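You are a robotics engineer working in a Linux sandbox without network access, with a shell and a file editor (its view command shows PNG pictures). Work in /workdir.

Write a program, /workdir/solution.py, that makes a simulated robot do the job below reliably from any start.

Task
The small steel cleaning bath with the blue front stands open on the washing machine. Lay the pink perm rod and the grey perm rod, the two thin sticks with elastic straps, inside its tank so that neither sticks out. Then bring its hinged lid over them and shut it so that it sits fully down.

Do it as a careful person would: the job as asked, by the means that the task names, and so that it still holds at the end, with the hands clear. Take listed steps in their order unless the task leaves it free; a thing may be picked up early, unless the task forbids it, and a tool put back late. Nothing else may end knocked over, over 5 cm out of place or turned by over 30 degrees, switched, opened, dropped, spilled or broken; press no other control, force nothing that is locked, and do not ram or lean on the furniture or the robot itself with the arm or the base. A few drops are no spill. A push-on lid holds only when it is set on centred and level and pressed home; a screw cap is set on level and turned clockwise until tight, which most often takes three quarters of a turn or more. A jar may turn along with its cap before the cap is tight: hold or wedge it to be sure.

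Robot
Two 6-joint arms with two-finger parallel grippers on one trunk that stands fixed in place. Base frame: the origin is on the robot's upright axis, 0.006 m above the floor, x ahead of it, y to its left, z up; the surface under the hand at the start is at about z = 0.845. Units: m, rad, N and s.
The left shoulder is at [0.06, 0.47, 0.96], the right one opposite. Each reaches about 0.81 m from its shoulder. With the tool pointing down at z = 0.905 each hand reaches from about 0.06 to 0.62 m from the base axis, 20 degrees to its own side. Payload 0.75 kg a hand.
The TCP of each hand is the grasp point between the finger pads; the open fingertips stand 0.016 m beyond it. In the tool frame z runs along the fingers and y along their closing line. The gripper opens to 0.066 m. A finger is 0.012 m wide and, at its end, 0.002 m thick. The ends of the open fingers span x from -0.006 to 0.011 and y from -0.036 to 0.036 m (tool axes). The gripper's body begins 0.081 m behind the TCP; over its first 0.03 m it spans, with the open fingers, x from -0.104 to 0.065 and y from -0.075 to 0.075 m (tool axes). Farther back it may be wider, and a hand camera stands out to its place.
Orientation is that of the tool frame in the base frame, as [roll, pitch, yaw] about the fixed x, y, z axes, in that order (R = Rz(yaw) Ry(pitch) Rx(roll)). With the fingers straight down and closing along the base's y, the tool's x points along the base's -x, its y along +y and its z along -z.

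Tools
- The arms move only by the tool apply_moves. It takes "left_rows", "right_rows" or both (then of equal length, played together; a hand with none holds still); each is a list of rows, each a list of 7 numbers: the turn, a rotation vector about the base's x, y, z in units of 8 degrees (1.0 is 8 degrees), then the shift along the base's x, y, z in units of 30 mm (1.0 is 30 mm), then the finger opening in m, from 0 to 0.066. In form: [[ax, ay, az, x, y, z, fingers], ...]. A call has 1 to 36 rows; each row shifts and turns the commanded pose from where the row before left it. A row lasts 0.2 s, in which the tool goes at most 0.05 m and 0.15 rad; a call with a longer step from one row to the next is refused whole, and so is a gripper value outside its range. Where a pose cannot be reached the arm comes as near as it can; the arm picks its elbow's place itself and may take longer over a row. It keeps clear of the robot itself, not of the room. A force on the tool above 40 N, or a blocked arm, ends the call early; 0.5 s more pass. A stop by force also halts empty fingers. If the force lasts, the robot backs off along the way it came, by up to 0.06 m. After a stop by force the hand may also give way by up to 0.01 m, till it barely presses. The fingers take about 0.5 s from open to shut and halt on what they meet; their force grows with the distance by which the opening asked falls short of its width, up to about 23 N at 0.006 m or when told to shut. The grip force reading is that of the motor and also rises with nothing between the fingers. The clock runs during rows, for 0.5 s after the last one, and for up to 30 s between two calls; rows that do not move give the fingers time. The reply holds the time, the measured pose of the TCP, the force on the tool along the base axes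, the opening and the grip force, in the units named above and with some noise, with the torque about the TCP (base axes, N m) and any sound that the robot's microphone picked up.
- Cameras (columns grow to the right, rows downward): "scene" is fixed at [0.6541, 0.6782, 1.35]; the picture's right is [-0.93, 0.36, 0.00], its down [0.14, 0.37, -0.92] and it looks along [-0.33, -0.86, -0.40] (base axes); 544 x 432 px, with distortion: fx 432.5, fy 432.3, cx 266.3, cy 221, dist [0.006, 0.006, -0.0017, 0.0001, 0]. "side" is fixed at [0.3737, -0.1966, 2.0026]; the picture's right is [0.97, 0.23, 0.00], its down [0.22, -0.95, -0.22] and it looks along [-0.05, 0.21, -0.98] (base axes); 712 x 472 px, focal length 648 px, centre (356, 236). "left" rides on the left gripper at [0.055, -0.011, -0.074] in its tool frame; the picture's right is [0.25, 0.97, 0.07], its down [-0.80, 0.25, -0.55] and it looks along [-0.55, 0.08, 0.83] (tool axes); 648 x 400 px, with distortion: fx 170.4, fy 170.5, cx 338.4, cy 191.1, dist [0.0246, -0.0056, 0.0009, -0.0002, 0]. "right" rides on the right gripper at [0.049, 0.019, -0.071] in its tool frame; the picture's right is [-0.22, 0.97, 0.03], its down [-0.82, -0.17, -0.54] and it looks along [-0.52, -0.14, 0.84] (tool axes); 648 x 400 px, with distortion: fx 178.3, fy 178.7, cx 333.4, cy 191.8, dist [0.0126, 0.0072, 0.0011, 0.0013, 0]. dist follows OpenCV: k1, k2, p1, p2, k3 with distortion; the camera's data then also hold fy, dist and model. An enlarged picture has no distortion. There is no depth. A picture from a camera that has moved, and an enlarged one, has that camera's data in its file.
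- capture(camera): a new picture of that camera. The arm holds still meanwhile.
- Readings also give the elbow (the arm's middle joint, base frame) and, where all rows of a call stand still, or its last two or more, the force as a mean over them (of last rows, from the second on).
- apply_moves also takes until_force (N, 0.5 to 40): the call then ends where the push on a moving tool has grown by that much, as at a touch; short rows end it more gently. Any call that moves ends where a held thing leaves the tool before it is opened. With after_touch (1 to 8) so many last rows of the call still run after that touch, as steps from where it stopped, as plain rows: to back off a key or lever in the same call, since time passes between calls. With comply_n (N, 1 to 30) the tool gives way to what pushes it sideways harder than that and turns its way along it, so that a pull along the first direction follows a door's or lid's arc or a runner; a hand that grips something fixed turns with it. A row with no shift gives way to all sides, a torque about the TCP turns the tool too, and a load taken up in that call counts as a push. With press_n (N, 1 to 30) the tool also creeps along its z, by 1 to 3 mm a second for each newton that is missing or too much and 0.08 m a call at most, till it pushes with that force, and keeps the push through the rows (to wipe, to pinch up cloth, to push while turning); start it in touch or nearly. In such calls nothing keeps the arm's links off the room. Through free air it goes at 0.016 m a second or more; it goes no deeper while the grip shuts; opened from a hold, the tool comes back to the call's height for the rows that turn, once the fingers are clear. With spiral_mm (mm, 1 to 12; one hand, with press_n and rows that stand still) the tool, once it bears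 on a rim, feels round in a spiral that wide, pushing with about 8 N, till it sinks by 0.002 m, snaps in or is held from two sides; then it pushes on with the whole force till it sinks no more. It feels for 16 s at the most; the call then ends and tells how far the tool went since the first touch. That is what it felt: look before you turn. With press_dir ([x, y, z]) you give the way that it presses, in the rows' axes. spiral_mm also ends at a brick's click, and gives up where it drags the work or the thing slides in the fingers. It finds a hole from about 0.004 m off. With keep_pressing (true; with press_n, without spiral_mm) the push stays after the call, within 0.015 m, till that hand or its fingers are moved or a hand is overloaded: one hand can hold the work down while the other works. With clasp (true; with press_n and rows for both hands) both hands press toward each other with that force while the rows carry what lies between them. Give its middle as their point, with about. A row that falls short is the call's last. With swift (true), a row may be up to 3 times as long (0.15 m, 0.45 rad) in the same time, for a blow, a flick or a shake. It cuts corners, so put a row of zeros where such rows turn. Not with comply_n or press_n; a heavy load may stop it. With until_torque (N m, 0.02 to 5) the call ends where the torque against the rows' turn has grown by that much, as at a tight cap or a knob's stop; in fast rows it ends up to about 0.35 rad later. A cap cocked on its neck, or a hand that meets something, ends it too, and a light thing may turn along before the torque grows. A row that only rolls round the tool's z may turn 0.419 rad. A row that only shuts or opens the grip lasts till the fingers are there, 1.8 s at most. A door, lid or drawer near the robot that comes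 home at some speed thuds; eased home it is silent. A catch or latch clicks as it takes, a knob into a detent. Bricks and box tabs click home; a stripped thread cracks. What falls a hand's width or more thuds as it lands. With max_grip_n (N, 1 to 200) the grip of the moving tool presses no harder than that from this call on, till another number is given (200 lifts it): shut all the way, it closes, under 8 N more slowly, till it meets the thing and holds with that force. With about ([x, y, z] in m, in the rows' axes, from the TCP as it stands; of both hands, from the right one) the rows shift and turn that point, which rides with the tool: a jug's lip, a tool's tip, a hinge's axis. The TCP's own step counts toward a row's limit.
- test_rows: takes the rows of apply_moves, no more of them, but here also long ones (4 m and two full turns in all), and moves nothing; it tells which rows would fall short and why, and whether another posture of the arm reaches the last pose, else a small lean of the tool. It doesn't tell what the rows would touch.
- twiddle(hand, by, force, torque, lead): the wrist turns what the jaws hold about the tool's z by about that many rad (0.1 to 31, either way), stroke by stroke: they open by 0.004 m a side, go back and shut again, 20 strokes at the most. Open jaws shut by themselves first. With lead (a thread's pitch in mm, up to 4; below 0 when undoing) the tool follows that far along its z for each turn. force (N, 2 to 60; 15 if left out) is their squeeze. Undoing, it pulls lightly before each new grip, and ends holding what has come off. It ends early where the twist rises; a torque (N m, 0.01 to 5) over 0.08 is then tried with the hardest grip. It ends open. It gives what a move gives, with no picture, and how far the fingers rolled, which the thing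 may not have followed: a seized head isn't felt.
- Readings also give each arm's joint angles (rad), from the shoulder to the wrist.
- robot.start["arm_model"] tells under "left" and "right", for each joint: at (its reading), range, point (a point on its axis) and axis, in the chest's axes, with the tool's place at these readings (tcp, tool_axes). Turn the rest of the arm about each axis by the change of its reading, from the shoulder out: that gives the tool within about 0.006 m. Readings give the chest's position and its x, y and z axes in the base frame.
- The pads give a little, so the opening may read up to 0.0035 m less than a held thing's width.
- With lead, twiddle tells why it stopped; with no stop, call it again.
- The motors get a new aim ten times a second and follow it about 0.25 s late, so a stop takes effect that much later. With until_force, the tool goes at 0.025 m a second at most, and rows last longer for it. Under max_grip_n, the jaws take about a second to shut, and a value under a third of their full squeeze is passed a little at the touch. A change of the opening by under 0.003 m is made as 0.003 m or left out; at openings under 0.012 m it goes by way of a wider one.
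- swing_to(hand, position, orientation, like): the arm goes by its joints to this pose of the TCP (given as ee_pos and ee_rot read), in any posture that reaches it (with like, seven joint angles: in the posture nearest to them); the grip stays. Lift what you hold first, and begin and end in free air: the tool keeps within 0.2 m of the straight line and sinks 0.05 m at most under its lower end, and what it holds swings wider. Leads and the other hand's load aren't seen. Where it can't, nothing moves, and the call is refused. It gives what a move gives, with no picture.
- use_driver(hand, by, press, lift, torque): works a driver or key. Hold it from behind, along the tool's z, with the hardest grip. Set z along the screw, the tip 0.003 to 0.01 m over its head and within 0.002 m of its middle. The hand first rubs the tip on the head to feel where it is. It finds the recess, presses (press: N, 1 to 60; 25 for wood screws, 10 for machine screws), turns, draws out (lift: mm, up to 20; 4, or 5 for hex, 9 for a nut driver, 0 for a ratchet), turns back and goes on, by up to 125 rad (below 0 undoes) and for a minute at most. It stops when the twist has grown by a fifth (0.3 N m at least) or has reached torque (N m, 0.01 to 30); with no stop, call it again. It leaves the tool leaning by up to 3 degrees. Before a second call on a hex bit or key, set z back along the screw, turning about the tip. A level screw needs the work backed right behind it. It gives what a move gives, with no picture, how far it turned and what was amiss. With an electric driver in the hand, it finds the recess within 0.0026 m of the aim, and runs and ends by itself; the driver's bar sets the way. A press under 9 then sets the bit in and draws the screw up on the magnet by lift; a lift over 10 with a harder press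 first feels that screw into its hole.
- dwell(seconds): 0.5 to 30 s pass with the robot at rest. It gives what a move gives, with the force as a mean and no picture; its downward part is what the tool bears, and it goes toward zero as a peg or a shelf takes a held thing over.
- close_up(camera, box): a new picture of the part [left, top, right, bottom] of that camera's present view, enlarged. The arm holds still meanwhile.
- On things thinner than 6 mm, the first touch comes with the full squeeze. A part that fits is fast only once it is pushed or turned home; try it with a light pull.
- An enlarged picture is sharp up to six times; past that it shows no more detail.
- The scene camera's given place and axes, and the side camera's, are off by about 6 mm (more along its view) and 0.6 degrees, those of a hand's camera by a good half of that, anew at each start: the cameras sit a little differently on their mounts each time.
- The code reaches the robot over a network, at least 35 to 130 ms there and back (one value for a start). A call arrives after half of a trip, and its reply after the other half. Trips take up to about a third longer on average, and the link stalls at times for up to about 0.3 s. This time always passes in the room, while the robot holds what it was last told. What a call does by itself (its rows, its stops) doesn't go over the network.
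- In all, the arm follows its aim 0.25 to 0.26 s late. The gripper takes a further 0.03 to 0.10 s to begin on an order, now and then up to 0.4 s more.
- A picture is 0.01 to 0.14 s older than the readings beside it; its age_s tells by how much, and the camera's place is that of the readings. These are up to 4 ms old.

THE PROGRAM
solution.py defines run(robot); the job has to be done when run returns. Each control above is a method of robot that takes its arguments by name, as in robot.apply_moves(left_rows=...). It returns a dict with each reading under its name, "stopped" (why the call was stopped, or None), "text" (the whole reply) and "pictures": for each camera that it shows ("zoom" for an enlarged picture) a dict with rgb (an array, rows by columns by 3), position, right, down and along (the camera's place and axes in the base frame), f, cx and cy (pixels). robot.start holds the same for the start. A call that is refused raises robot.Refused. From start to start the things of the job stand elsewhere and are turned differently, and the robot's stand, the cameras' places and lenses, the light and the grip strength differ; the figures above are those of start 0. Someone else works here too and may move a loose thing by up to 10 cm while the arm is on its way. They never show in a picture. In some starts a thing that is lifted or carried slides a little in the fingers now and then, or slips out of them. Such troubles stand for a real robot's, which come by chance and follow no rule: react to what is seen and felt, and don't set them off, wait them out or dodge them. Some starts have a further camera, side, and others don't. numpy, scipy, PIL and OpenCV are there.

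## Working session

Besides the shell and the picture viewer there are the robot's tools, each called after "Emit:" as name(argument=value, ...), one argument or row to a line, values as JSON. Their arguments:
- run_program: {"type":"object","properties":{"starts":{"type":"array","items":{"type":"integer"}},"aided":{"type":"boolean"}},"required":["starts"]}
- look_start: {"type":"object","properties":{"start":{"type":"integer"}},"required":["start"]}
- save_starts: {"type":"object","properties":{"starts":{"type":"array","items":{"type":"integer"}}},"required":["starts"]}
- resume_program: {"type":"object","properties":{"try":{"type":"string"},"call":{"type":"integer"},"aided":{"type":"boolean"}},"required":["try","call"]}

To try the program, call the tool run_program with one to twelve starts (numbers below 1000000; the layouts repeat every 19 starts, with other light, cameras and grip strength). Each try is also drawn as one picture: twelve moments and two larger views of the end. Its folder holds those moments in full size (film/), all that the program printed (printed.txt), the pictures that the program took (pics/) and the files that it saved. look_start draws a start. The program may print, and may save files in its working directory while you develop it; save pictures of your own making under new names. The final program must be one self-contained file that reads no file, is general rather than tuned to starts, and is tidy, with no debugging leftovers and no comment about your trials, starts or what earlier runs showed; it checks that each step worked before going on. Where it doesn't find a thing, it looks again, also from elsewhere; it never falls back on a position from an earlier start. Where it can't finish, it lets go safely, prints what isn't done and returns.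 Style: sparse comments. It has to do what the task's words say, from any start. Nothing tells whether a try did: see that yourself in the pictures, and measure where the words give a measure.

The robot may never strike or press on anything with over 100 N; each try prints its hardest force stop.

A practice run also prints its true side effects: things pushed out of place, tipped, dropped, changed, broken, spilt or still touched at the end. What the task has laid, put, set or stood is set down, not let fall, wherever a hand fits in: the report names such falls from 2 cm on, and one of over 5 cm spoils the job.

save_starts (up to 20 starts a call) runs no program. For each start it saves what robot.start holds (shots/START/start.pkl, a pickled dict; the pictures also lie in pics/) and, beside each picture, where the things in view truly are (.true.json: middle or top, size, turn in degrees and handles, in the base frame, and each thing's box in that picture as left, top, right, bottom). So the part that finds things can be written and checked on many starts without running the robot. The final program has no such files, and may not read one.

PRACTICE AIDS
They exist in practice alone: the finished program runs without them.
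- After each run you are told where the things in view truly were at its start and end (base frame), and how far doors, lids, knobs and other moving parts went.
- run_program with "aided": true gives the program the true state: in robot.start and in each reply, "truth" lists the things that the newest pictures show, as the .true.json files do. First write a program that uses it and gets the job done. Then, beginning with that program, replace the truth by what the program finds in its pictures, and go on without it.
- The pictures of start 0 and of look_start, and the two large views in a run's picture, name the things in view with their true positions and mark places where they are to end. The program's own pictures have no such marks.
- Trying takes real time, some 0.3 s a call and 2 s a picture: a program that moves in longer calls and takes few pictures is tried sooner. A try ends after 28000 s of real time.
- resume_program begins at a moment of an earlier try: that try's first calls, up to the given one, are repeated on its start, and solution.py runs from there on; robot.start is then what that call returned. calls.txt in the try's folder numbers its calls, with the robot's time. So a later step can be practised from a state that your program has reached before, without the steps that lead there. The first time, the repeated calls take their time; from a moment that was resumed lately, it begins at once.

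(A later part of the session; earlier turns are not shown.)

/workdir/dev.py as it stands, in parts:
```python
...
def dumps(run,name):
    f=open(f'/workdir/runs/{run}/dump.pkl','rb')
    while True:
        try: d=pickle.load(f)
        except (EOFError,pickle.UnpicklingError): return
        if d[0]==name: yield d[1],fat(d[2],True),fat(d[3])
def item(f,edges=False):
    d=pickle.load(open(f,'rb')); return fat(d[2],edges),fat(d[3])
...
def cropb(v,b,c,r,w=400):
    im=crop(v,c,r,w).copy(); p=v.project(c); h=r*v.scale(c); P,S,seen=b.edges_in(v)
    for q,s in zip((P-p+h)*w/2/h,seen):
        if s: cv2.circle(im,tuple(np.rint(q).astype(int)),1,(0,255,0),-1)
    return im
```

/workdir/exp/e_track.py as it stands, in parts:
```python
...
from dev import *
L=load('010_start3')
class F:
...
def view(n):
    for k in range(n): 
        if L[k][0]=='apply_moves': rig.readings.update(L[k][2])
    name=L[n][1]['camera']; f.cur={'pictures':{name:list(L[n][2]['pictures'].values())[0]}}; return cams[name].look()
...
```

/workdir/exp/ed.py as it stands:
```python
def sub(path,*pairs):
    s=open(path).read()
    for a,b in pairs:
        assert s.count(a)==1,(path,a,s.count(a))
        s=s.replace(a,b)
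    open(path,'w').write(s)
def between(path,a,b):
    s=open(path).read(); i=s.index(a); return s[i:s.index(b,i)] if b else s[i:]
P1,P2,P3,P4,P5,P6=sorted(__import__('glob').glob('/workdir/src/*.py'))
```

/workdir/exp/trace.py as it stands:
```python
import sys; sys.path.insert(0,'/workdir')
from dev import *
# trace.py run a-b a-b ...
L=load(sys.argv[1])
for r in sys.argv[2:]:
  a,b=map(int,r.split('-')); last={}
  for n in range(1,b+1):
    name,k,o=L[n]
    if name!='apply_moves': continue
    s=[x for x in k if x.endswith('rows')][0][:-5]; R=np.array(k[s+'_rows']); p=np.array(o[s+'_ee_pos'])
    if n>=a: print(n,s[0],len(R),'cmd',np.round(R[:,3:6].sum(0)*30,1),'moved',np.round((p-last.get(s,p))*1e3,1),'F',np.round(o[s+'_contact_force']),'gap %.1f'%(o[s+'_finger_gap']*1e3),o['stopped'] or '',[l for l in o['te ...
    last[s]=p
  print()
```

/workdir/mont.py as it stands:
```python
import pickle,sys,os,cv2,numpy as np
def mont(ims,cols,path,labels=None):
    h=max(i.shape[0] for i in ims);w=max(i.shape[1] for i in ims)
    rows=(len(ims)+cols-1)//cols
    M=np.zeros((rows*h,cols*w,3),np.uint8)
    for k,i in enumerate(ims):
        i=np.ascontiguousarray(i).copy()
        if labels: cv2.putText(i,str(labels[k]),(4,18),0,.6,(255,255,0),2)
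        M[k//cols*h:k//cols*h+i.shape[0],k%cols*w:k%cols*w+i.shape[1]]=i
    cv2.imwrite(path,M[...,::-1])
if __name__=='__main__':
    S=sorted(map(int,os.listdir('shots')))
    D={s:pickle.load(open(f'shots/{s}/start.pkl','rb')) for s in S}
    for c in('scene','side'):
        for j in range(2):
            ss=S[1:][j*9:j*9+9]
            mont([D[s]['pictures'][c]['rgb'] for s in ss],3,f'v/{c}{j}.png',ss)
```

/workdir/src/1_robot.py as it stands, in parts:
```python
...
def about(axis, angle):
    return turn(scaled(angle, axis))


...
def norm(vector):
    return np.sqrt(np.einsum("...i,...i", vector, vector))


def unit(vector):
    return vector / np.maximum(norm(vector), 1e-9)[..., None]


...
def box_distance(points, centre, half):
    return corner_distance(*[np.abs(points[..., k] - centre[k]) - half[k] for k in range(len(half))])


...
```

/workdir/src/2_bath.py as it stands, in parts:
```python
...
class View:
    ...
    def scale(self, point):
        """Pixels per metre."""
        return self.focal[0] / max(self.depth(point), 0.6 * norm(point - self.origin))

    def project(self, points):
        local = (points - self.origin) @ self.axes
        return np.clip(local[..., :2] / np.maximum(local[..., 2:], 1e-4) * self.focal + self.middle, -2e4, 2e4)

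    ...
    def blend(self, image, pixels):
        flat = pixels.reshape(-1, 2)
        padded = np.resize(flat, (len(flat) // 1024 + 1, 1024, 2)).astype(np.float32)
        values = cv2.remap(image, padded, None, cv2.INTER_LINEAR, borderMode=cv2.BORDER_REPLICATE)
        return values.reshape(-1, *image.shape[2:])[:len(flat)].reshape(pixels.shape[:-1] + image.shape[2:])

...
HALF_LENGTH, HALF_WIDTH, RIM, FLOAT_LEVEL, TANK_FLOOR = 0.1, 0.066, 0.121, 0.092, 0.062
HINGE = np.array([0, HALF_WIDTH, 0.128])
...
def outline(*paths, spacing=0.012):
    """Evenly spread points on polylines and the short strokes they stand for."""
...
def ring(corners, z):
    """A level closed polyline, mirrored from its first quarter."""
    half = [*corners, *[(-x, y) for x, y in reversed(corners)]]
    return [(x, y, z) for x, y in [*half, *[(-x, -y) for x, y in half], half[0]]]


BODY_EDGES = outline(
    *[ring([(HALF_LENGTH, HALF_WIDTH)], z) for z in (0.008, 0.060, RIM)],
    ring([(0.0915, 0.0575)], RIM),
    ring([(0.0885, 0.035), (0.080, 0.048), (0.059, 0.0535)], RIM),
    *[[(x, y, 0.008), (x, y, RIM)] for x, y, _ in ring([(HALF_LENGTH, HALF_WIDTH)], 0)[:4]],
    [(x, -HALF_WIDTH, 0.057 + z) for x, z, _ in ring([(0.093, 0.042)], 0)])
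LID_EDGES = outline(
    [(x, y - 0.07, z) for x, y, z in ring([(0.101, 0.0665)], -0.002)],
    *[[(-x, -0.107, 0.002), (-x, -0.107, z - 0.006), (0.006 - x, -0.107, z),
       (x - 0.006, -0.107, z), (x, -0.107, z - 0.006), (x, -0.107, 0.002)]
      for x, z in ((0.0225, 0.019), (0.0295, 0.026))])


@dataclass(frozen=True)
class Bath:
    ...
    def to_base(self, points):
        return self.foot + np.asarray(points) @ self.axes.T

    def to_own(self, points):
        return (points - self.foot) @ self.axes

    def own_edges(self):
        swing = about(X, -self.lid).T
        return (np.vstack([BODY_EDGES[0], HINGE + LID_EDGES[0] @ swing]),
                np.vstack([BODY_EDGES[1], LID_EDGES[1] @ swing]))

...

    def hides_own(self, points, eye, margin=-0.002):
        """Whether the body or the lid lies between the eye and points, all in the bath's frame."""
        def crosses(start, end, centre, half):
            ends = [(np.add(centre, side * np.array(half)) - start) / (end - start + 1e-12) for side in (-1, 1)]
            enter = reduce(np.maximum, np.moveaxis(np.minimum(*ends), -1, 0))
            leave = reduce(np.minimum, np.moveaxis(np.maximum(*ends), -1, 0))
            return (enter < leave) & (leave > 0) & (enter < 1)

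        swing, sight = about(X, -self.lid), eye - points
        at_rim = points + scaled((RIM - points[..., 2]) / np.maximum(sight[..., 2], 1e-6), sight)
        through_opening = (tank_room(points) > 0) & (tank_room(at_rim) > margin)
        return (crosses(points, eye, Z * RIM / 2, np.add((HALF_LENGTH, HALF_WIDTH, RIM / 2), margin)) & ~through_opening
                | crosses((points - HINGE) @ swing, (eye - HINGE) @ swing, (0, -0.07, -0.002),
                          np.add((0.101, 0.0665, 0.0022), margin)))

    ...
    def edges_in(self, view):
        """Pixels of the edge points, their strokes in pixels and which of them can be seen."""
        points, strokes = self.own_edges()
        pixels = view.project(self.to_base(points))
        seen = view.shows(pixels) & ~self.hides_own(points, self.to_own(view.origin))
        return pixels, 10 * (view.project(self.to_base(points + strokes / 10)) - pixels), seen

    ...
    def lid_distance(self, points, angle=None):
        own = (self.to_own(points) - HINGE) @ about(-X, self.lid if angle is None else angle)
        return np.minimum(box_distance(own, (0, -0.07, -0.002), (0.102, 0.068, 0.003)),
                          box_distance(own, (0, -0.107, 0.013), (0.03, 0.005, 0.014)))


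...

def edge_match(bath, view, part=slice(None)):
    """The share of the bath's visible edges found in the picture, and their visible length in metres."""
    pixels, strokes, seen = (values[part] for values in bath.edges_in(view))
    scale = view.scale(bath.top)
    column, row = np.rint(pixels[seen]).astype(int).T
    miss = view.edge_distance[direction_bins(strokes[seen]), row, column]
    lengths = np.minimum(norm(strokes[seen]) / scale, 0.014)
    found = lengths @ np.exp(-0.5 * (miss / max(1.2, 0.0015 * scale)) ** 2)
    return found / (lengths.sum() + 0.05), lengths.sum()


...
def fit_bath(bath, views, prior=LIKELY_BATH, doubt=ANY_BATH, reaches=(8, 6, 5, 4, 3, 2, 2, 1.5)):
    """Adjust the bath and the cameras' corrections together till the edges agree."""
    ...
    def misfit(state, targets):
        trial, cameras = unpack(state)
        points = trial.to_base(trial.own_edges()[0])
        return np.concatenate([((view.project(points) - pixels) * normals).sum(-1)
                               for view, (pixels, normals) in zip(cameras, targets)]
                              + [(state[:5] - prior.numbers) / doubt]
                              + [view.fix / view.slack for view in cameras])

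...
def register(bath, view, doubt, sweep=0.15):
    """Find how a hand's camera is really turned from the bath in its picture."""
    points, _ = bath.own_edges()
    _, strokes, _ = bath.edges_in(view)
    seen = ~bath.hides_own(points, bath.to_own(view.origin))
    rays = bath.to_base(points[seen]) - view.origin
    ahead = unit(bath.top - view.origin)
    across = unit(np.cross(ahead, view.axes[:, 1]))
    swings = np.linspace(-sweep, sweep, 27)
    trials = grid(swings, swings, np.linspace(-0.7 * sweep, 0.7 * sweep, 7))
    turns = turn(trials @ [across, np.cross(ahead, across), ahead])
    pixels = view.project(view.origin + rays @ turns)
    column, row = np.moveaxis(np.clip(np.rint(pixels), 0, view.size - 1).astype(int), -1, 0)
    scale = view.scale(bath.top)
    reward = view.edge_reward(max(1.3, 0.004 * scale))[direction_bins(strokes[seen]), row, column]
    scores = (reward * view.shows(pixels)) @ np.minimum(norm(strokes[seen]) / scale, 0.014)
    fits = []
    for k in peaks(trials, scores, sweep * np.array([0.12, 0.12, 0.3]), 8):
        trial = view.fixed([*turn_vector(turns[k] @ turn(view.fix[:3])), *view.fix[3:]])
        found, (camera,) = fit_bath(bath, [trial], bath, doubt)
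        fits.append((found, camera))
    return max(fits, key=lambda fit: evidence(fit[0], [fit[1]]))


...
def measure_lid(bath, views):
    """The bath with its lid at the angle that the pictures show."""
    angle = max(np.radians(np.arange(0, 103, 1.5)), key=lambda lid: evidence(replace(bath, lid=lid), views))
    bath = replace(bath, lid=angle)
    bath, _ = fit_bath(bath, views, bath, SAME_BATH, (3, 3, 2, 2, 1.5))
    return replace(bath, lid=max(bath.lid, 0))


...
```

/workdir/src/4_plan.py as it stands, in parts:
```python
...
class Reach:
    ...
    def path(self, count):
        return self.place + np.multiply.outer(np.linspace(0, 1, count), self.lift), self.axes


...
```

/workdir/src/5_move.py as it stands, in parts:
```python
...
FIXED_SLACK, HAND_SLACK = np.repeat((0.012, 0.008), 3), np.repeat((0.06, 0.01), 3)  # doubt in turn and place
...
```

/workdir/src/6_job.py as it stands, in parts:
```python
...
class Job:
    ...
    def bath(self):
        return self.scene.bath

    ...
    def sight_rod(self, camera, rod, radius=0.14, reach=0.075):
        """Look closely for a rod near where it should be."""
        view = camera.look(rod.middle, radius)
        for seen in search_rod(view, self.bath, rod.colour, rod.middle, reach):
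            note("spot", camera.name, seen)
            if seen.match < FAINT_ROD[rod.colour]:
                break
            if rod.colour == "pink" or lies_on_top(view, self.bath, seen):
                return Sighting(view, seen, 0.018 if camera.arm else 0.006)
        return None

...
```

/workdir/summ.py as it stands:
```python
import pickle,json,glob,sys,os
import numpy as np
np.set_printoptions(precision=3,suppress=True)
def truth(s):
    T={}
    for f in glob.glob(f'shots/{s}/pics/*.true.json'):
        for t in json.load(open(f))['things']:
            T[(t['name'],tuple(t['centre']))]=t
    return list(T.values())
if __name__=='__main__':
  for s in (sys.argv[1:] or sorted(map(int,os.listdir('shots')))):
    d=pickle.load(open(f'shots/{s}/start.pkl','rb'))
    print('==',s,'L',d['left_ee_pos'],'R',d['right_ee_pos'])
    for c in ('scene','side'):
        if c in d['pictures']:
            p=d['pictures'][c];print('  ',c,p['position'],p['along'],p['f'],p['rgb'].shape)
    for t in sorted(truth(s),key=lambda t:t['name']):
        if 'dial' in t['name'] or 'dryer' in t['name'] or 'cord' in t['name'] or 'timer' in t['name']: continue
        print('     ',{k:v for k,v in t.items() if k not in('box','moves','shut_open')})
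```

View /workdir/v/a.png

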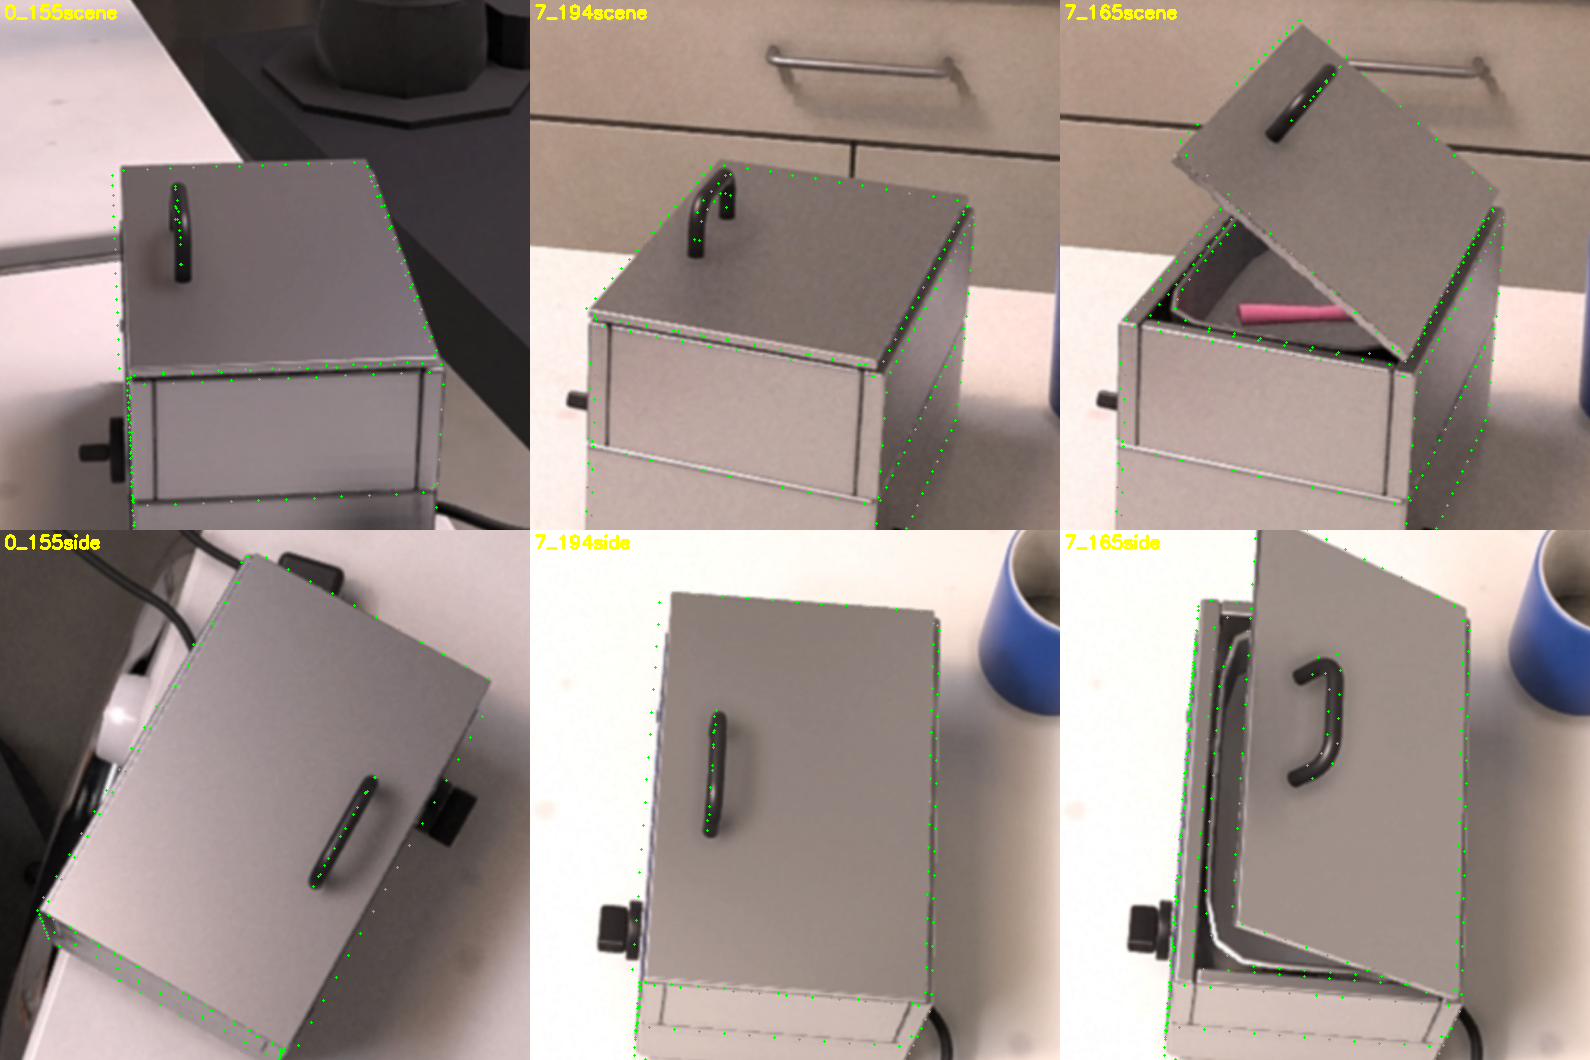

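```bash
cd /workdir && cat > /tmp/e.py <<'E'
exec(open('/workdir/exp/ed.py').read())
sub(P2,(between(P2,'BODY_EDGES = outline(','@dataclass'),'''BODY_EDGES = outline(
    *[ring([(HALF_LENGTH, HALF_WIDTH)], z) for z in (0.008, 0.060, RIM)],
    ring([(0.0915, 0.0575)], RIM),
    ring([(0.0885, 0.035), (0.080, 0.048), (0.059, 0.0535)], RIM),
    *[[(x, y, 0.008), (x, y, RIM)] for x, y, _ in ring([(HALF_LENGTH, HALF_WIDTH)], 0)[:4]],
    [(x, -HALF_WIDTH, 0.057 + z) for x, z, _ in ring([(0.093, 0.042)], 0)])
LID_EDGES = outline(*[LID_MIDDLE + ring([LID_HALF[:2]], side * LID_HALF[2]) for side in (-1, 1)])
HANDLE_LINE = outline([(side * x, -0.107, z) for side in (-1, 1)
                       for x, z in ((0.026, 0.001), (0.0255, 0.016), (0.019, 0.0225))[::-side]])


'''),
('''TIMER = ''','''LID_MIDDLE, LID_HALF = np.array([0, -0.0675, -0.003]), np.array([0.1, 0.0645, 0.002])
HANDLE_RADIUS = 0.0035
TIMER = '''),
(between(P2,'    def own_edges','    def hides_own'),'''    def own_edges(self, eye=None):
        """Edge points and their strokes, with the handle's outline if it is known from where it is seen."""
        swing = about(X, -self.lid).T
        parts = [BODY_EDGES, (HINGE + LID_EDGES[0] @ swing, LID_EDGES[1] @ swing)]
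        if eye is not None:
            points, strokes = HINGE + HANDLE_LINE[0] @ swing, HANDLE_LINE[1] @ swing
            flank = HANDLE_RADIUS * unit(np.cross(strokes, points - self.to_own(eye)))
            parts += [(points + flank, strokes), (points - flank, strokes)]
        return np.concatenate(parts, axis=1)

    def shift_from(self, other):
        return norm(self.to_base(self.own_edges()[0]) - other.to_base(other.own_edges()[0])).max()

'''),
('eye, margin=-0.002):','eye, margin=-0.0007):'),
('''(eye - HINGE) @ swing, (0, -0.07, -0.002),
                          np.add((0.101, 0.0665, 0.0022), margin)))''','''(eye - HINGE) @ swing, LID_MIDDLE, LID_HALF + margin))'''),
('''        points, strokes = self.own_edges()
''','''        points, strokes = self.own_edges(view.origin)
'''),
('box_distance(own, (0, -0.07, -0.002), (0.102, 0.068, 0.003)),','box_distance(own, LID_MIDDLE, LID_HALF + 0.001),'),
('''        points = trial.to_base(trial.own_edges()[0])
        return np.concatenate([((view.project(points) - pixels) * normals).sum(-1)''','''        return np.concatenate([((view.project(trial.to_base(trial.own_edges(view.origin)[0])) - pixels) * normals).sum(-1)'''),
('points, _ = bath.own_edges()','points, _ = bath.own_edges(view.origin)'),
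('def edge_match(bath, view, part=slice(None)):','def edge_match(bath, view):'),
('(values[part] for values in bath.edges_in(view))','bath.edges_in(view)'))
E
python /tmp/e.py; cat > exp/e_model.py <<'E'
import sys; sys.path.insert(0,'/workdir')
from dev import *
import dev
P=dict(hl=100,hw=66,z0=8,z1=60,rim=121,ix=91.5,iy=57.5,t1x=88.5,t1y=35,t2x=80,t2y=48,t3x=59,t3y=53.5,px=93,pz0=15,pz1=99,hy=66,hz=128,lx=100,s0=3,s1=132,n0=-5,n1=-1,hs=107,hx=26,hh=22.5,hr=3.5)
def setm(P):
    p=type('p',(),{k:v/1e3 for k,v in P.items()})
    dev.HALF_LENGTH,dev.HALF_WIDTH,dev.RIM=p.hl,p.hw,p.rim; dev.HINGE=np.array([0,p.hy,p.hz])
    dev.LID_MIDDLE=M=np.array([0,-(p.s0+p.s1)/2,(p.n0+p.n1)/2]); dev.LID_HALF=H=np.array([p.lx,(p.s1-p.s0)/2,(p.n1-p.n0)/2]); dev.HANDLE_RADIUS=p.hr
    dev.BODY_EDGES=outline(*[ring([(p.hl,p.hw)],z) for z in (p.z0,p.z1,p.rim)],ring([(p.ix,p.iy)],p.rim),ring([(p.t1x,p.t1y),(p.t2x,p.t2y),(p.t3x,p.t3y)],p.rim),
        *[[(x,y,p.z0),(x,y,p.rim)] for x,y,_ in ring([(p.hl,p.hw)],0)[:4]],[(x,-p.hw,(p.pz0+p.pz1)/2+z) for x,z,_ in ring([(p.px,(p.pz1-p.pz0)/2)],0)])
    dev.LID_EDGES=outline(*[M+ring([H[:2]],s*H[2]) for s in(-1,1)])
    dev.HANDLE_LINE=outline([(s*x,-p.hs,z) for s in(-1,1) for x,z in((p.hx,.001),(p.hx-.0005,p.hh-.0065),(p.hx-.007,p.hh))[::-s]])
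S=[]
for f in sorted(glob.glob('lidset/*')):
    if '010_start3' in f: continue
    (b,vs),r=item(f,True); shut=r.lid<.3
    for v in vs:
        v.slack=FIXED_SLACK; v.fix=np.zeros(6); v.given_origin,v.given_axes=v.origin,v.axes
    if vs[0].scale(b.top)>800: S.append([replace(b,lid=0) if shut else r,vs,shut])
for run in ('011_start0','011_start3','011_start6','011_start7','011_start11','011_start15'):
    k=0
    for n,a,r in dumps(run,'search_rod'):
        v,b=a[:2]
        if a[3][2]>b.z+.05 and n!=k: k=n; v.slack=HAND_SLACK; S.append([b,[v],False])
print(len(S))
def score():
    t=0
    for b,vs,_ in S:
        for v in vs:
            px,st,seen=b.edges_in(v); sc=v.scale(b.top); n=unit(st)[:,::-1]*[-1,1]
            o=np.linspace(-1,1,9)*max(3,.003*sc)
            g=np.abs((v.blend(v.slope,px[:,None]+o[:,None]*n[:,None])*n[:,None]).sum(-1))
            c=(g[:,4]/(g.max(1)+1e-6))**2*g[:,4]/(g[:,4]+v.faint)
            t+=((c-.3)*seen)@np.minimum(norm(st)/sc,.014)
    return t
setm(P)
for it in range(4):
    for s in S: s[0],s[1]=fit_bath(s[0],s[1],s[0],np.array([1e-4]*4+[1e-4 if s[2] else .05]),(2,1.5,1,1))
    print(it,score())
    for k in P:
        if k in('hy','hz','hl','hw'): continue
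        c=P[k]+np.arange(-2,2.1,.5)/(1+(it>1)); sc=[]
        for x in c: setm({**P,k:x}); sc.append(score())
        P[k]=float(c[np.argmax(sc)]); setm(P)
    print(P,flush=True)
pickle.dump(P,open('exp/model.pkl','wb'))
I=[cropb(v,b,b.top,.135,530) for b,vs,_ in S[-12::2] for v in vs[:1]]
mont(I,3,'v/a.png',['']*len(I))
E
python exp/e_model.py
```

```text
41
0 24.495093260238892
{'hl': 100, 'hw': 66, 'z0': 8.0, 'z1': 62.0, 'rim': 121.0, 'ix': 91.5, 'iy': 57.0, 't1x': 89.5, 't1y': 35.0, 't2x': 81.0, 't2y': 49.0, 't3x': 58.5, 't3y': 55.0, 'px': 93.0, 'pz0': 14.5, 'pz1': 100.0, 'hy': 66, 'hz': 128, 'lx': 100.0, 's0': 3.0, 's1': 132.5, 'n0': -3.0, 'n1': -1.0, 'hs': 106.5, 'hx': 25.5, 'hh': 24.0, 'hr': 3.5}
1 34.45830747275673
{'hl': 100, 'hw': 66, 'z0': 8.0, 'z1': 62.0, 'rim': 121.0, 'ix': 92.0, 'iy': 57.0, 't1x': 89.5, 't1y': 34.5, 't2x': 81.0, 't2y': 48.5, 't3x': 58.0, 't3y': 55.0, 'px': 92.5, 'pz0': 13.0, 'pz1': 99.5, 'hy': 66, 'hz': 128, 'lx': 100.0, 's0': 3.5, 's1': 132.5, 'n0': -3.0, 'n1': -1.0, 'hs': 106.5, 'hx': 25.5, 'hh': 24.0, 'hr': 3.5}
2 35.954114444704985
{'hl': 100, 'hw': 66, 'z0': 7.75, 'z1': 62.0, 'rim': 121.0, 'ix': 92.0, 'iy': 57.0, 't1x': 89.75, 't1y': 34.0, 't2x': 81.25, 't2y': 48.75, 't3x': 57.0, 't3y': 54.75, 'px': 92.5, 'pz0': 12.0, 'pz1': 99.25, 'hy': 66, 'hz': 128, 'lx': 100.0, 's0': 3.5, 's1': 132.5, 'n0': -3.0, 'n1': -1.0, 'hs': 106.25, 'hx': 25.5, 'hh': 23.75, 'hr': 3.75}
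3 36.4339045235124
{'hl': 100, 'hw': 66, 'z0': 7.75, 'z1': 62.0, 'rim': 121.0, 'ix': 92.0, 'iy': 57.0, 't1x': 89.75, 't1y': 33.75, 't2x': 81.25, 't2y': 48.75, 't3x': 57.75, 't3y': 54.75, 'px': 92.5, 'pz0': 11.25, 'pz1': 98.75, 'hy': 66, 'hz': 128, 'lx': 100.0, 's0': 3.5, 's1': 132.25, 'n0': -3.0, 'n1': -1.0, 'hs': 106.25, 'hx': 25.5, 'hh': 23.75, 'hr': 3.75}
```

View /workdir/v/a.png

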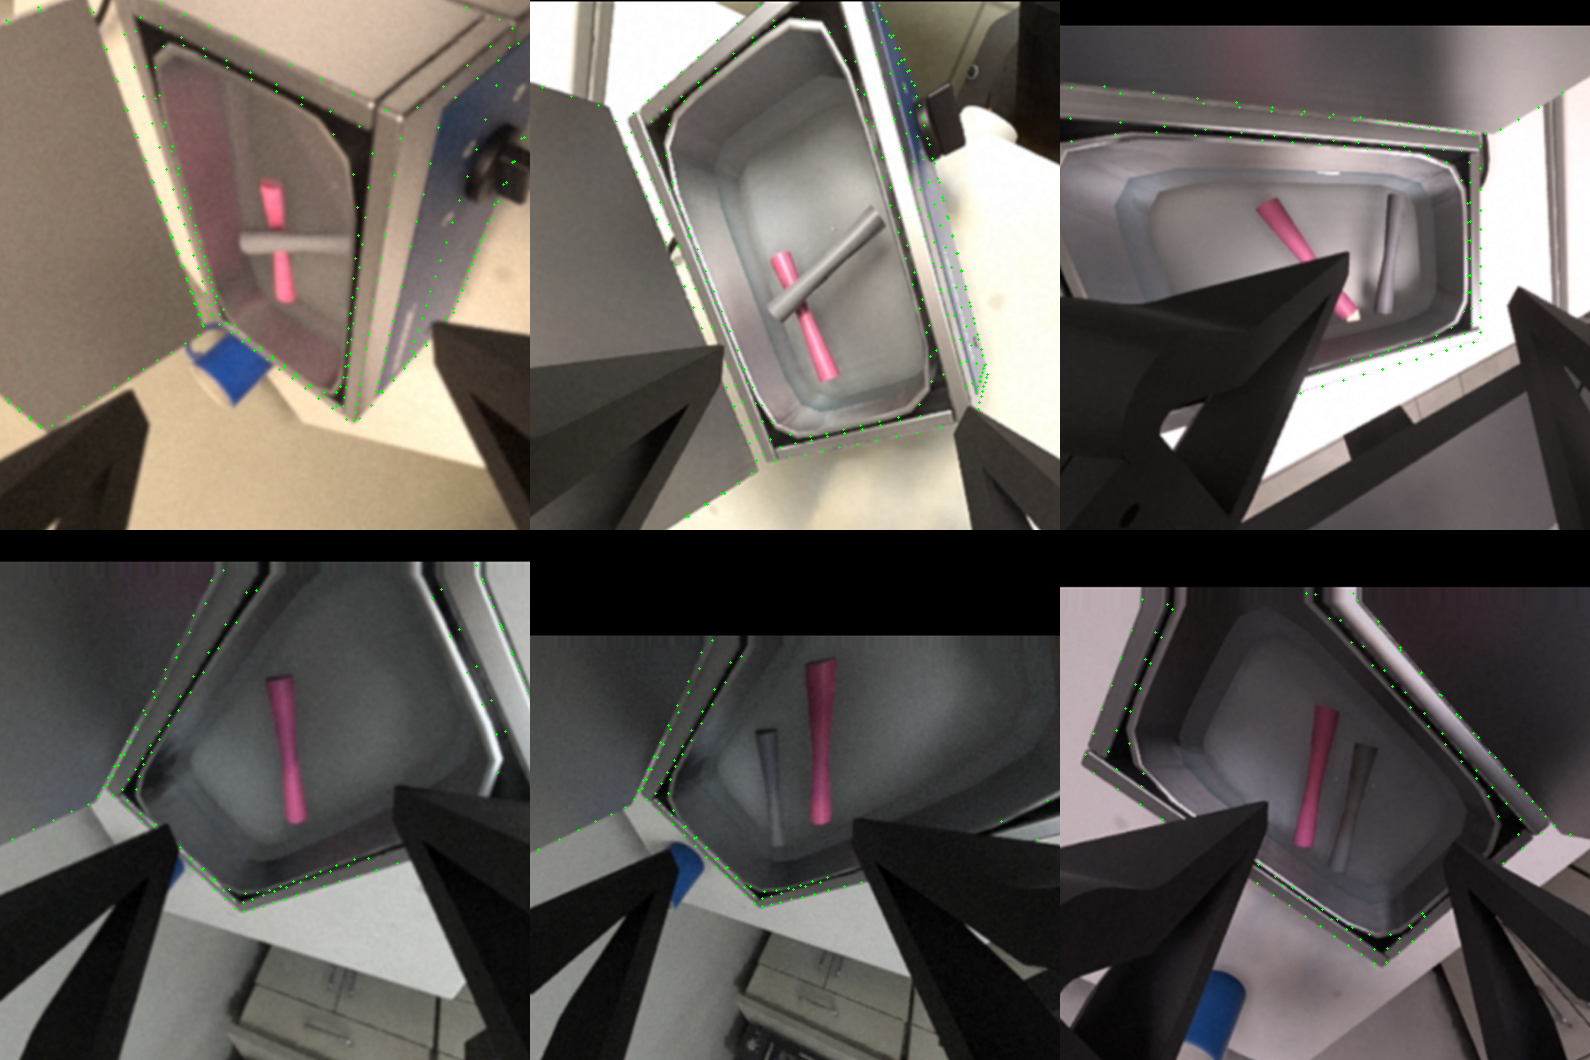

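```bash
cd /workdir && cat > /tmp/e.py <<'E'
exec(open('/workdir/exp/ed.py').read())
sub(P2,(between(P2,'BODY_EDGES = outline(','@dataclass'),'''BODY_EDGES = outline(
    *[ring([(HALF_LENGTH, HALF_WIDTH)], z) for z in (0.008, 0.062, RIM)],
    ring([(0.092, 0.057)], RIM),
    ring([(0.0895, 0.034), (0.081, 0.0485), (0.058, 0.0545)], RIM),
    *[[(x, y, 0.008), (x, y, RIM)] for x, y, _ in ring([(HALF_LENGTH, HALF_WIDTH)], 0)[:4]],
    [(x, -HALF_WIDTH, 0.0565 + z) for x, z, _ in ring([(0.0925, 0.0425)], 0)])
LID_EDGES = outline(*[LID_MIDDLE + ring([LID_HALF[:2]], side * LID_HALF[2]) for side in (-1, 1)])
HANDLE_LINE = outline([(side * x, -0.1063, z) for side in (-1, 1)
                       for x, z in ((0.0255, 0.001), (0.025, 0.017), (0.0185, 0.0238))[::-side]])


'''),
('np.array([0, -0.0675, -0.003]), np.array([0.1, 0.0645, 0.002])','np.array([0, -0.0679, -0.0025]), np.array([0.1, 0.0644, 0.0015])'),
('HANDLE_RADIUS = 0.0035','HANDLE_RADIUS = 0.0037'))
E
python /tmp/e.py; cat > exp/e_lid2.py <<'E'
import sys; sys.path.insert(0,'/workdir')
from dev import *
def one(f):
    (b,vs),r=item(f,True); o=f'{f[7:-4]:18s} was {np.degrees(r.lid):5.1f} now'
    for w in (vs,vs[:1],vs[1:])[:2*len(vs)-1]:
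        m=measure_lid(b,w); o+=f' {np.degrees(m.lid):5.1f} ({edge_match(m,w[0])[0]:.2f})'
    return o
from multiprocessing import Pool
for o in Pool(2).imap(one,[f for f in sorted(glob.glob('lidset/*')) if '010_start3' not in f]): print(o)
E
export OMP_NUM_THREADS=1 OPENBLAS_NUM_THREADS=1; python exp/e_lid2.py; cat t_bath.py
```

```text
010_start4_101     was  99.1 now 100.6 (0.71) 100.3 (0.72) 100.6 (0.86)
010_start4_176     was  99.0 now 100.6 (0.66) 100.3 (0.67) 100.7 (0.88)
010_start4_197     was  52.3 now  51.6 (0.71)  51.6 (0.69)  50.9 (0.82)
010_start4_226     was   0.8 now   1.3 (0.78)   1.5 (0.79)   0.8 (0.83)
011_start0_125     was  41.8 now  41.1 (0.79)  40.8 (0.80)  40.3 (0.85)
011_start0_155     was   9.2 now   0.2 (0.79)   0.2 (0.81)   0.3 (0.82)
011_start0_181     was   8.9 now   0.3 (0.80)   0.3 (0.81)   0.4 (0.82)
011_start11_182    was  48.7 now  48.6 (0.64)  48.3 (0.55)  48.6 (0.73)
011_start11_210    was   0.9 now   0.0 (0.67)   0.8 (0.67)   0.0 (0.71)
011_start15_178    was  41.2 now  40.5 (0.76)  41.1 (0.74)  41.7 (0.86)
011_start15_206    was   0.1 now   0.0 (0.75)   0.2 (0.74)   0.0 (0.81)
011_start3_177     was  36.5 now  35.1 (0.77)  34.9 (0.81)  35.4 (0.84)
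011_start3_203     was  10.2 now   0.0 (0.83)   2.5 (0.82)   0.0 (0.80)
011_start3_217     was   8.7 now   0.0 (0.82)   2.9 (0.83)   0.0 (0.82)
011_start6_134     was  42.8 now  41.8 (0.40)  45.4 (0.49)  41.8 (0.80)
011_start6_160     was   1.9 now   0.4 (0.37)   4.2 (0.48)   0.3 (0.79)
011_start6_188     was   1.8 now   0.3 (0.33)   4.2 (0.46)   0.3 (0.81)
011_start7_163     was  37.8 now  36.0 (0.69)  35.0 (0.70)  36.3 (0.76)
011_start7_165     was  37.4 now  35.9 (0.72)  35.0 (0.72)  36.1 (0.87)
011_start7_194     was   9.5 now   0.6 (0.76)   0.6 (0.77)   1.3 (0.88)
011_start7_220     was   9.6 now   0.6 (0.76)   0.6 (0.77)   0.9 (0.87)
011_start7_42      was  93.9 now  93.1 (0.74)  93.0 (0.76)  93.7 (0.88)
import time,sys
exec(open('src/1_robot.py').read()+open('src/2_bath.py').read())
from summ import *
def parts(d):
    P=[]
    for h in('left','right'):
        k=Kinematics(d['arm_model'][h],d['chest position']); q=np.delete(d[h+'_joint angles'],2); p,R,e=k.forward(q)
        P+=[p+a@R.T for a in hand_parts(.066)]+[(l[:,None]+.03*grid(*[[-1,1]]*3)).reshape(-1,3) for l in k.links(q)]
    return P
def tb(T):
    b=[t for t in T if t['name']=='ultrasonic bath'][0]; l=[t for t in T if t['name']=='ultrasonic bath lid'][0]
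    return Bath(*b['centre'][:2],b['centre'][2]-.0612,np.radians(b['yaw']),np.radians(l['now']))
def one(s):
    d=pickle.load(open(f'shots/{s}/start.pkl','rb')); B=tb(truth(s)); out=f'{s}'
    for c in('scene','side'):
        t=time.time(); v=View(c,d['pictures'][c],parts(d)); C=search_bath(v); t1=time.time()-t
        F=[fit_bath(b,[v]) for b in C]; E=[evidence(*f) for f in F]; k=np.argmax(E); b=F[k][0]
        ok=[abs(wrap(f[0].yaw-B.yaw))<.2 and norm(f[0].foot-B.foot)<.1 for f in F]
        wrong=max([e for e,o in zip(E,ok) if not o]+[-1])
        out+=f" | {c} {'ok' if ok[k] else 'BAD'} k{k} {np.round((b.foot-B.foot)*1e3).astype(int)} {np.degrees(wrap(b.yaw-B.yaw)):.1f} {np.degrees(b.lid-B.lid):.1f} m{edge_match(b,F[k][1][0])[0]:.2f} e{E[k]:.2f}/{wrong:.2f}"
    return out+f' {t1:.1f} {time.time()-t:.1f}s'
if __name__=='__main__':
    from multiprocessing import Pool
    for o in Pool(2).imap(one,sys.argv[1:] or sorted(map(int,os.listdir('shots')))): print(o)
```

```bash
cd /workdir && python exp/trace.py 011_start7 19-37 52-72; head -32 runs/011_start7/log.txt | grep -v mugs | cut -c1-130
```

```text
21 r 30 cmd [  -6.8 -320.9   -9.7] moved [  -5.9 -318.9   -5. ] F [ 4. -1.  4.] gap 65.9  
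24 r 29 cmd [ 188.9  226.3 -145.7] moved [ 185.8  222.3 -150. ] F [-12.  -8.   1.] gap 65.9  
26 r 4 cmd [-16.8  19.6   8.6] moved [-14.7  23.4   0.4] F [13. 10. -3.] gap 65.9  
28 r 3 cmd [  4.9 -12.4  -0. ] moved [  3.5 -11.2   0.5] F [14.  9. -2.] gap 65.9  
31 r 4 cmd [0. 0. 0.] moved [ 0.3 -0.5 -0.2] F [14.  9. -3.] gap 36.0  
32 r 6 cmd [  3.8  16.1 -25.8] moved [  0.8  11.6 -17.5] F [-11. -10.   3.] gap 36.0  
33 r 4 cmd [  4.2   4.7 -12.3] moved [ 4.6  2.5 -1.4] F [-0.  1.  4.] gap 35.5 stopped in row 4 (right hand): the force on the tool passed its limit at 40 N (the readings are from after the stop); the commanded pose is now the measured one 
34 r 3 cmd [ 1.6 -2.9 23.7] moved [-1.6 -3.8 12.8] F [  1.   1. -10.] gap 36.0  
35 r 4 cmd [-0.9 -3.1 17.1] moved [-1.4 -3.4 16. ] F [ -2.   0. -11.] gap 36.0  
36 r 4 cmd [-2.  -5.  26.7] moved [-1.3 -3.6 27.9] F [ -2.  -0. -10.] gap 36.0  
37 r 4 cmd [-3.1 -7.7 28.6] moved [-1.7 -8.1 29. ] F [ -3.   1. -10.] gap 36.0  

53 r 4 cmd [-13.2   8.7  26.5] moved [-8.   9.3 14.3] F [18. 13. -0.] gap 65.9  
56 r 4 cmd [0. 0. 0.] moved [0. 0. 0.] F [14. 10. -3.] gap 36.0  
57 r 6 cmd [ -7.1  -3.  -31.2] moved [ -6.2  -1.4 -14.5] F [4. 3. 7.] gap 36.0  
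58 r 4 cmd [-0.5 -1.  -9.6] moved [-0.9 -0.7 -8.9] F [4. 3. 7.] gap 36.0  
59 r 3 cmd [-0.  -0.6 -5.2] moved [-0.3 -0.3 -6.1] F [3. 3. 6.] gap 36.0  
60 r 3 cmd [-0.2 -0.6 -4. ] moved [-0.8 -1.1 -3.9] F [3. 3. 6.] gap 36.0  
61 r 3 cmd [-0.   0.5 -4. ] moved [ 0.4  0.6 -4.1] F [5. 3. 6.] gap 36.0  
62 r 3 cmd [-0.6 -0.6 -4. ] moved [-0.9 -1.  -3.9] F [5. 3. 5.] gap 36.0  
63 r 3 cmd [-0.   0.7 -4. ] moved [ 0.4  0.2 -0.4] F [ 5.  3. 13.] gap 35.8  
64 r 3 cmd [-0.5  0.6 -4. ] moved [-0.1  0.2 -0.4] F [ 4.  1. 20.] gap 35.5  
65 r 1 cmd [0.  0.  3.4] moved [0. 0. 0.] F [ 0. -1. 14.] gap 35.5  
66 r 4 cmd [ 0.   0.  -1.5] moved [ 5.9 -4.6 -0.9] F [ -3. -11.  11.] gap 11.7  
67 r 4 cmd [ 5.2  3.6 25.5] moved [-5.1  4.8  3.7] F [-5. -4. -8.] gap 11.5  
68 r 4 cmd [ 8.3 -5.5 19.2] moved [ 6.3 -4.2 16.9] F [ -3.  -2. -10.] gap 11.5  
69 r 4 cmd [ 2.5  1.5 21.9] moved [ 4.   1.5 20. ] F [ -2.  -2. -10.] gap 11.5  
70 r 4 cmd [ 1.3  0.7 24.6] moved [ 2.3  1.6 24.6] F [ -2.  -2. -10.] gap 11.5  
71 r 27 cmd [102.7 215.4  87.9] moved [104.8 213.9  99. ] F [-18. -24.  -9.] gap 11.5  

  4  14s bath <bath [0.494 0.049 0.849] -99.4 lid 93.5> ((0.6452 2.419) (0.7406 3.516))
  6  25s register left 0.7632 3.577 [-1.481 -0.053  0.288] [0.3 5.3 5.1]
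 10  42s register right 0.688 3.412 [-5.  -1.  -1.1] [11.4 16.2  5.3]
 14  58s spot side <pink [ 0.377 -0.186  0.857] 55 h38.1 m0.90>
 16  67s register right 0.3607 2.336 [2.7 2.8 2.2] [15.9  3.6 12.3]
 17  70s spot right <pink [ 0.383 -0.17   0.857] 52 h41.1 m0.79>
 17  71s cord 756 0.01342
 19  80s register right 0.6657 2.209 [ 6.1 -4.3  4.2] [-19.    5.5  11.9]
 20  86s spot right <pink [ 0.368 -0.193  0.857] 55 h40.0 m0.82>
 20  86s cord 531 0.08614
 22  95s register right 0.132 2.14 [-1.4  4.5  3.5] [-12.   11.5 -10.6]
 23  97s spot right <pink [ 0.354 -0.114  0.857] 86 h41.8 m0.10>
 23  97s cord 531 0.08614
 23  97s rod <pink [ 0.377 -0.184  0.857] 55 h38.1 m0.84>
 23 102s plan right 0.0791 2.439 <off -9 pitch 24> True 0.01568
 25 115s spot right <pink [ 0.359 -0.167  0.857] 56 h45.7 m0.55>
 25 115s hover off [-18.7  17.5   0. ] 0.8152 lean -7 fix [ 18.7 -17.5   0. ]
 27 119s spot right <pink [ 0.382 -0.192  0.857] 54 h45.5 m0.54>
 27 119s hover off [ 5.1 -7.7  0. ] -2.085 lean -7 fix [-5.1  7.7  0. ]
 29 122s spot right <pink [ 0.38  -0.175  0.857] 55 h46.0 m0.53>
 29 122s hover off [2.7 9.2 0. ] 1.793 lean -7 fix [-2.7 -9.2  0. ]
 30 124s watch 0.751 3.517
 33 128s SETBACK the right arm was stopped: stopped in row 4 (right hand): the force on the tool passed its limit at 40 N (the rea
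 40 139s watch 0.7521 3.517
 42 141s follow <bath [0.494 0.049 0.849] -99.2 lid 93.9>
 44 145s spot side <pink [ 0.377 -0.186  0.857] 55 h38.2 m0.89>
```

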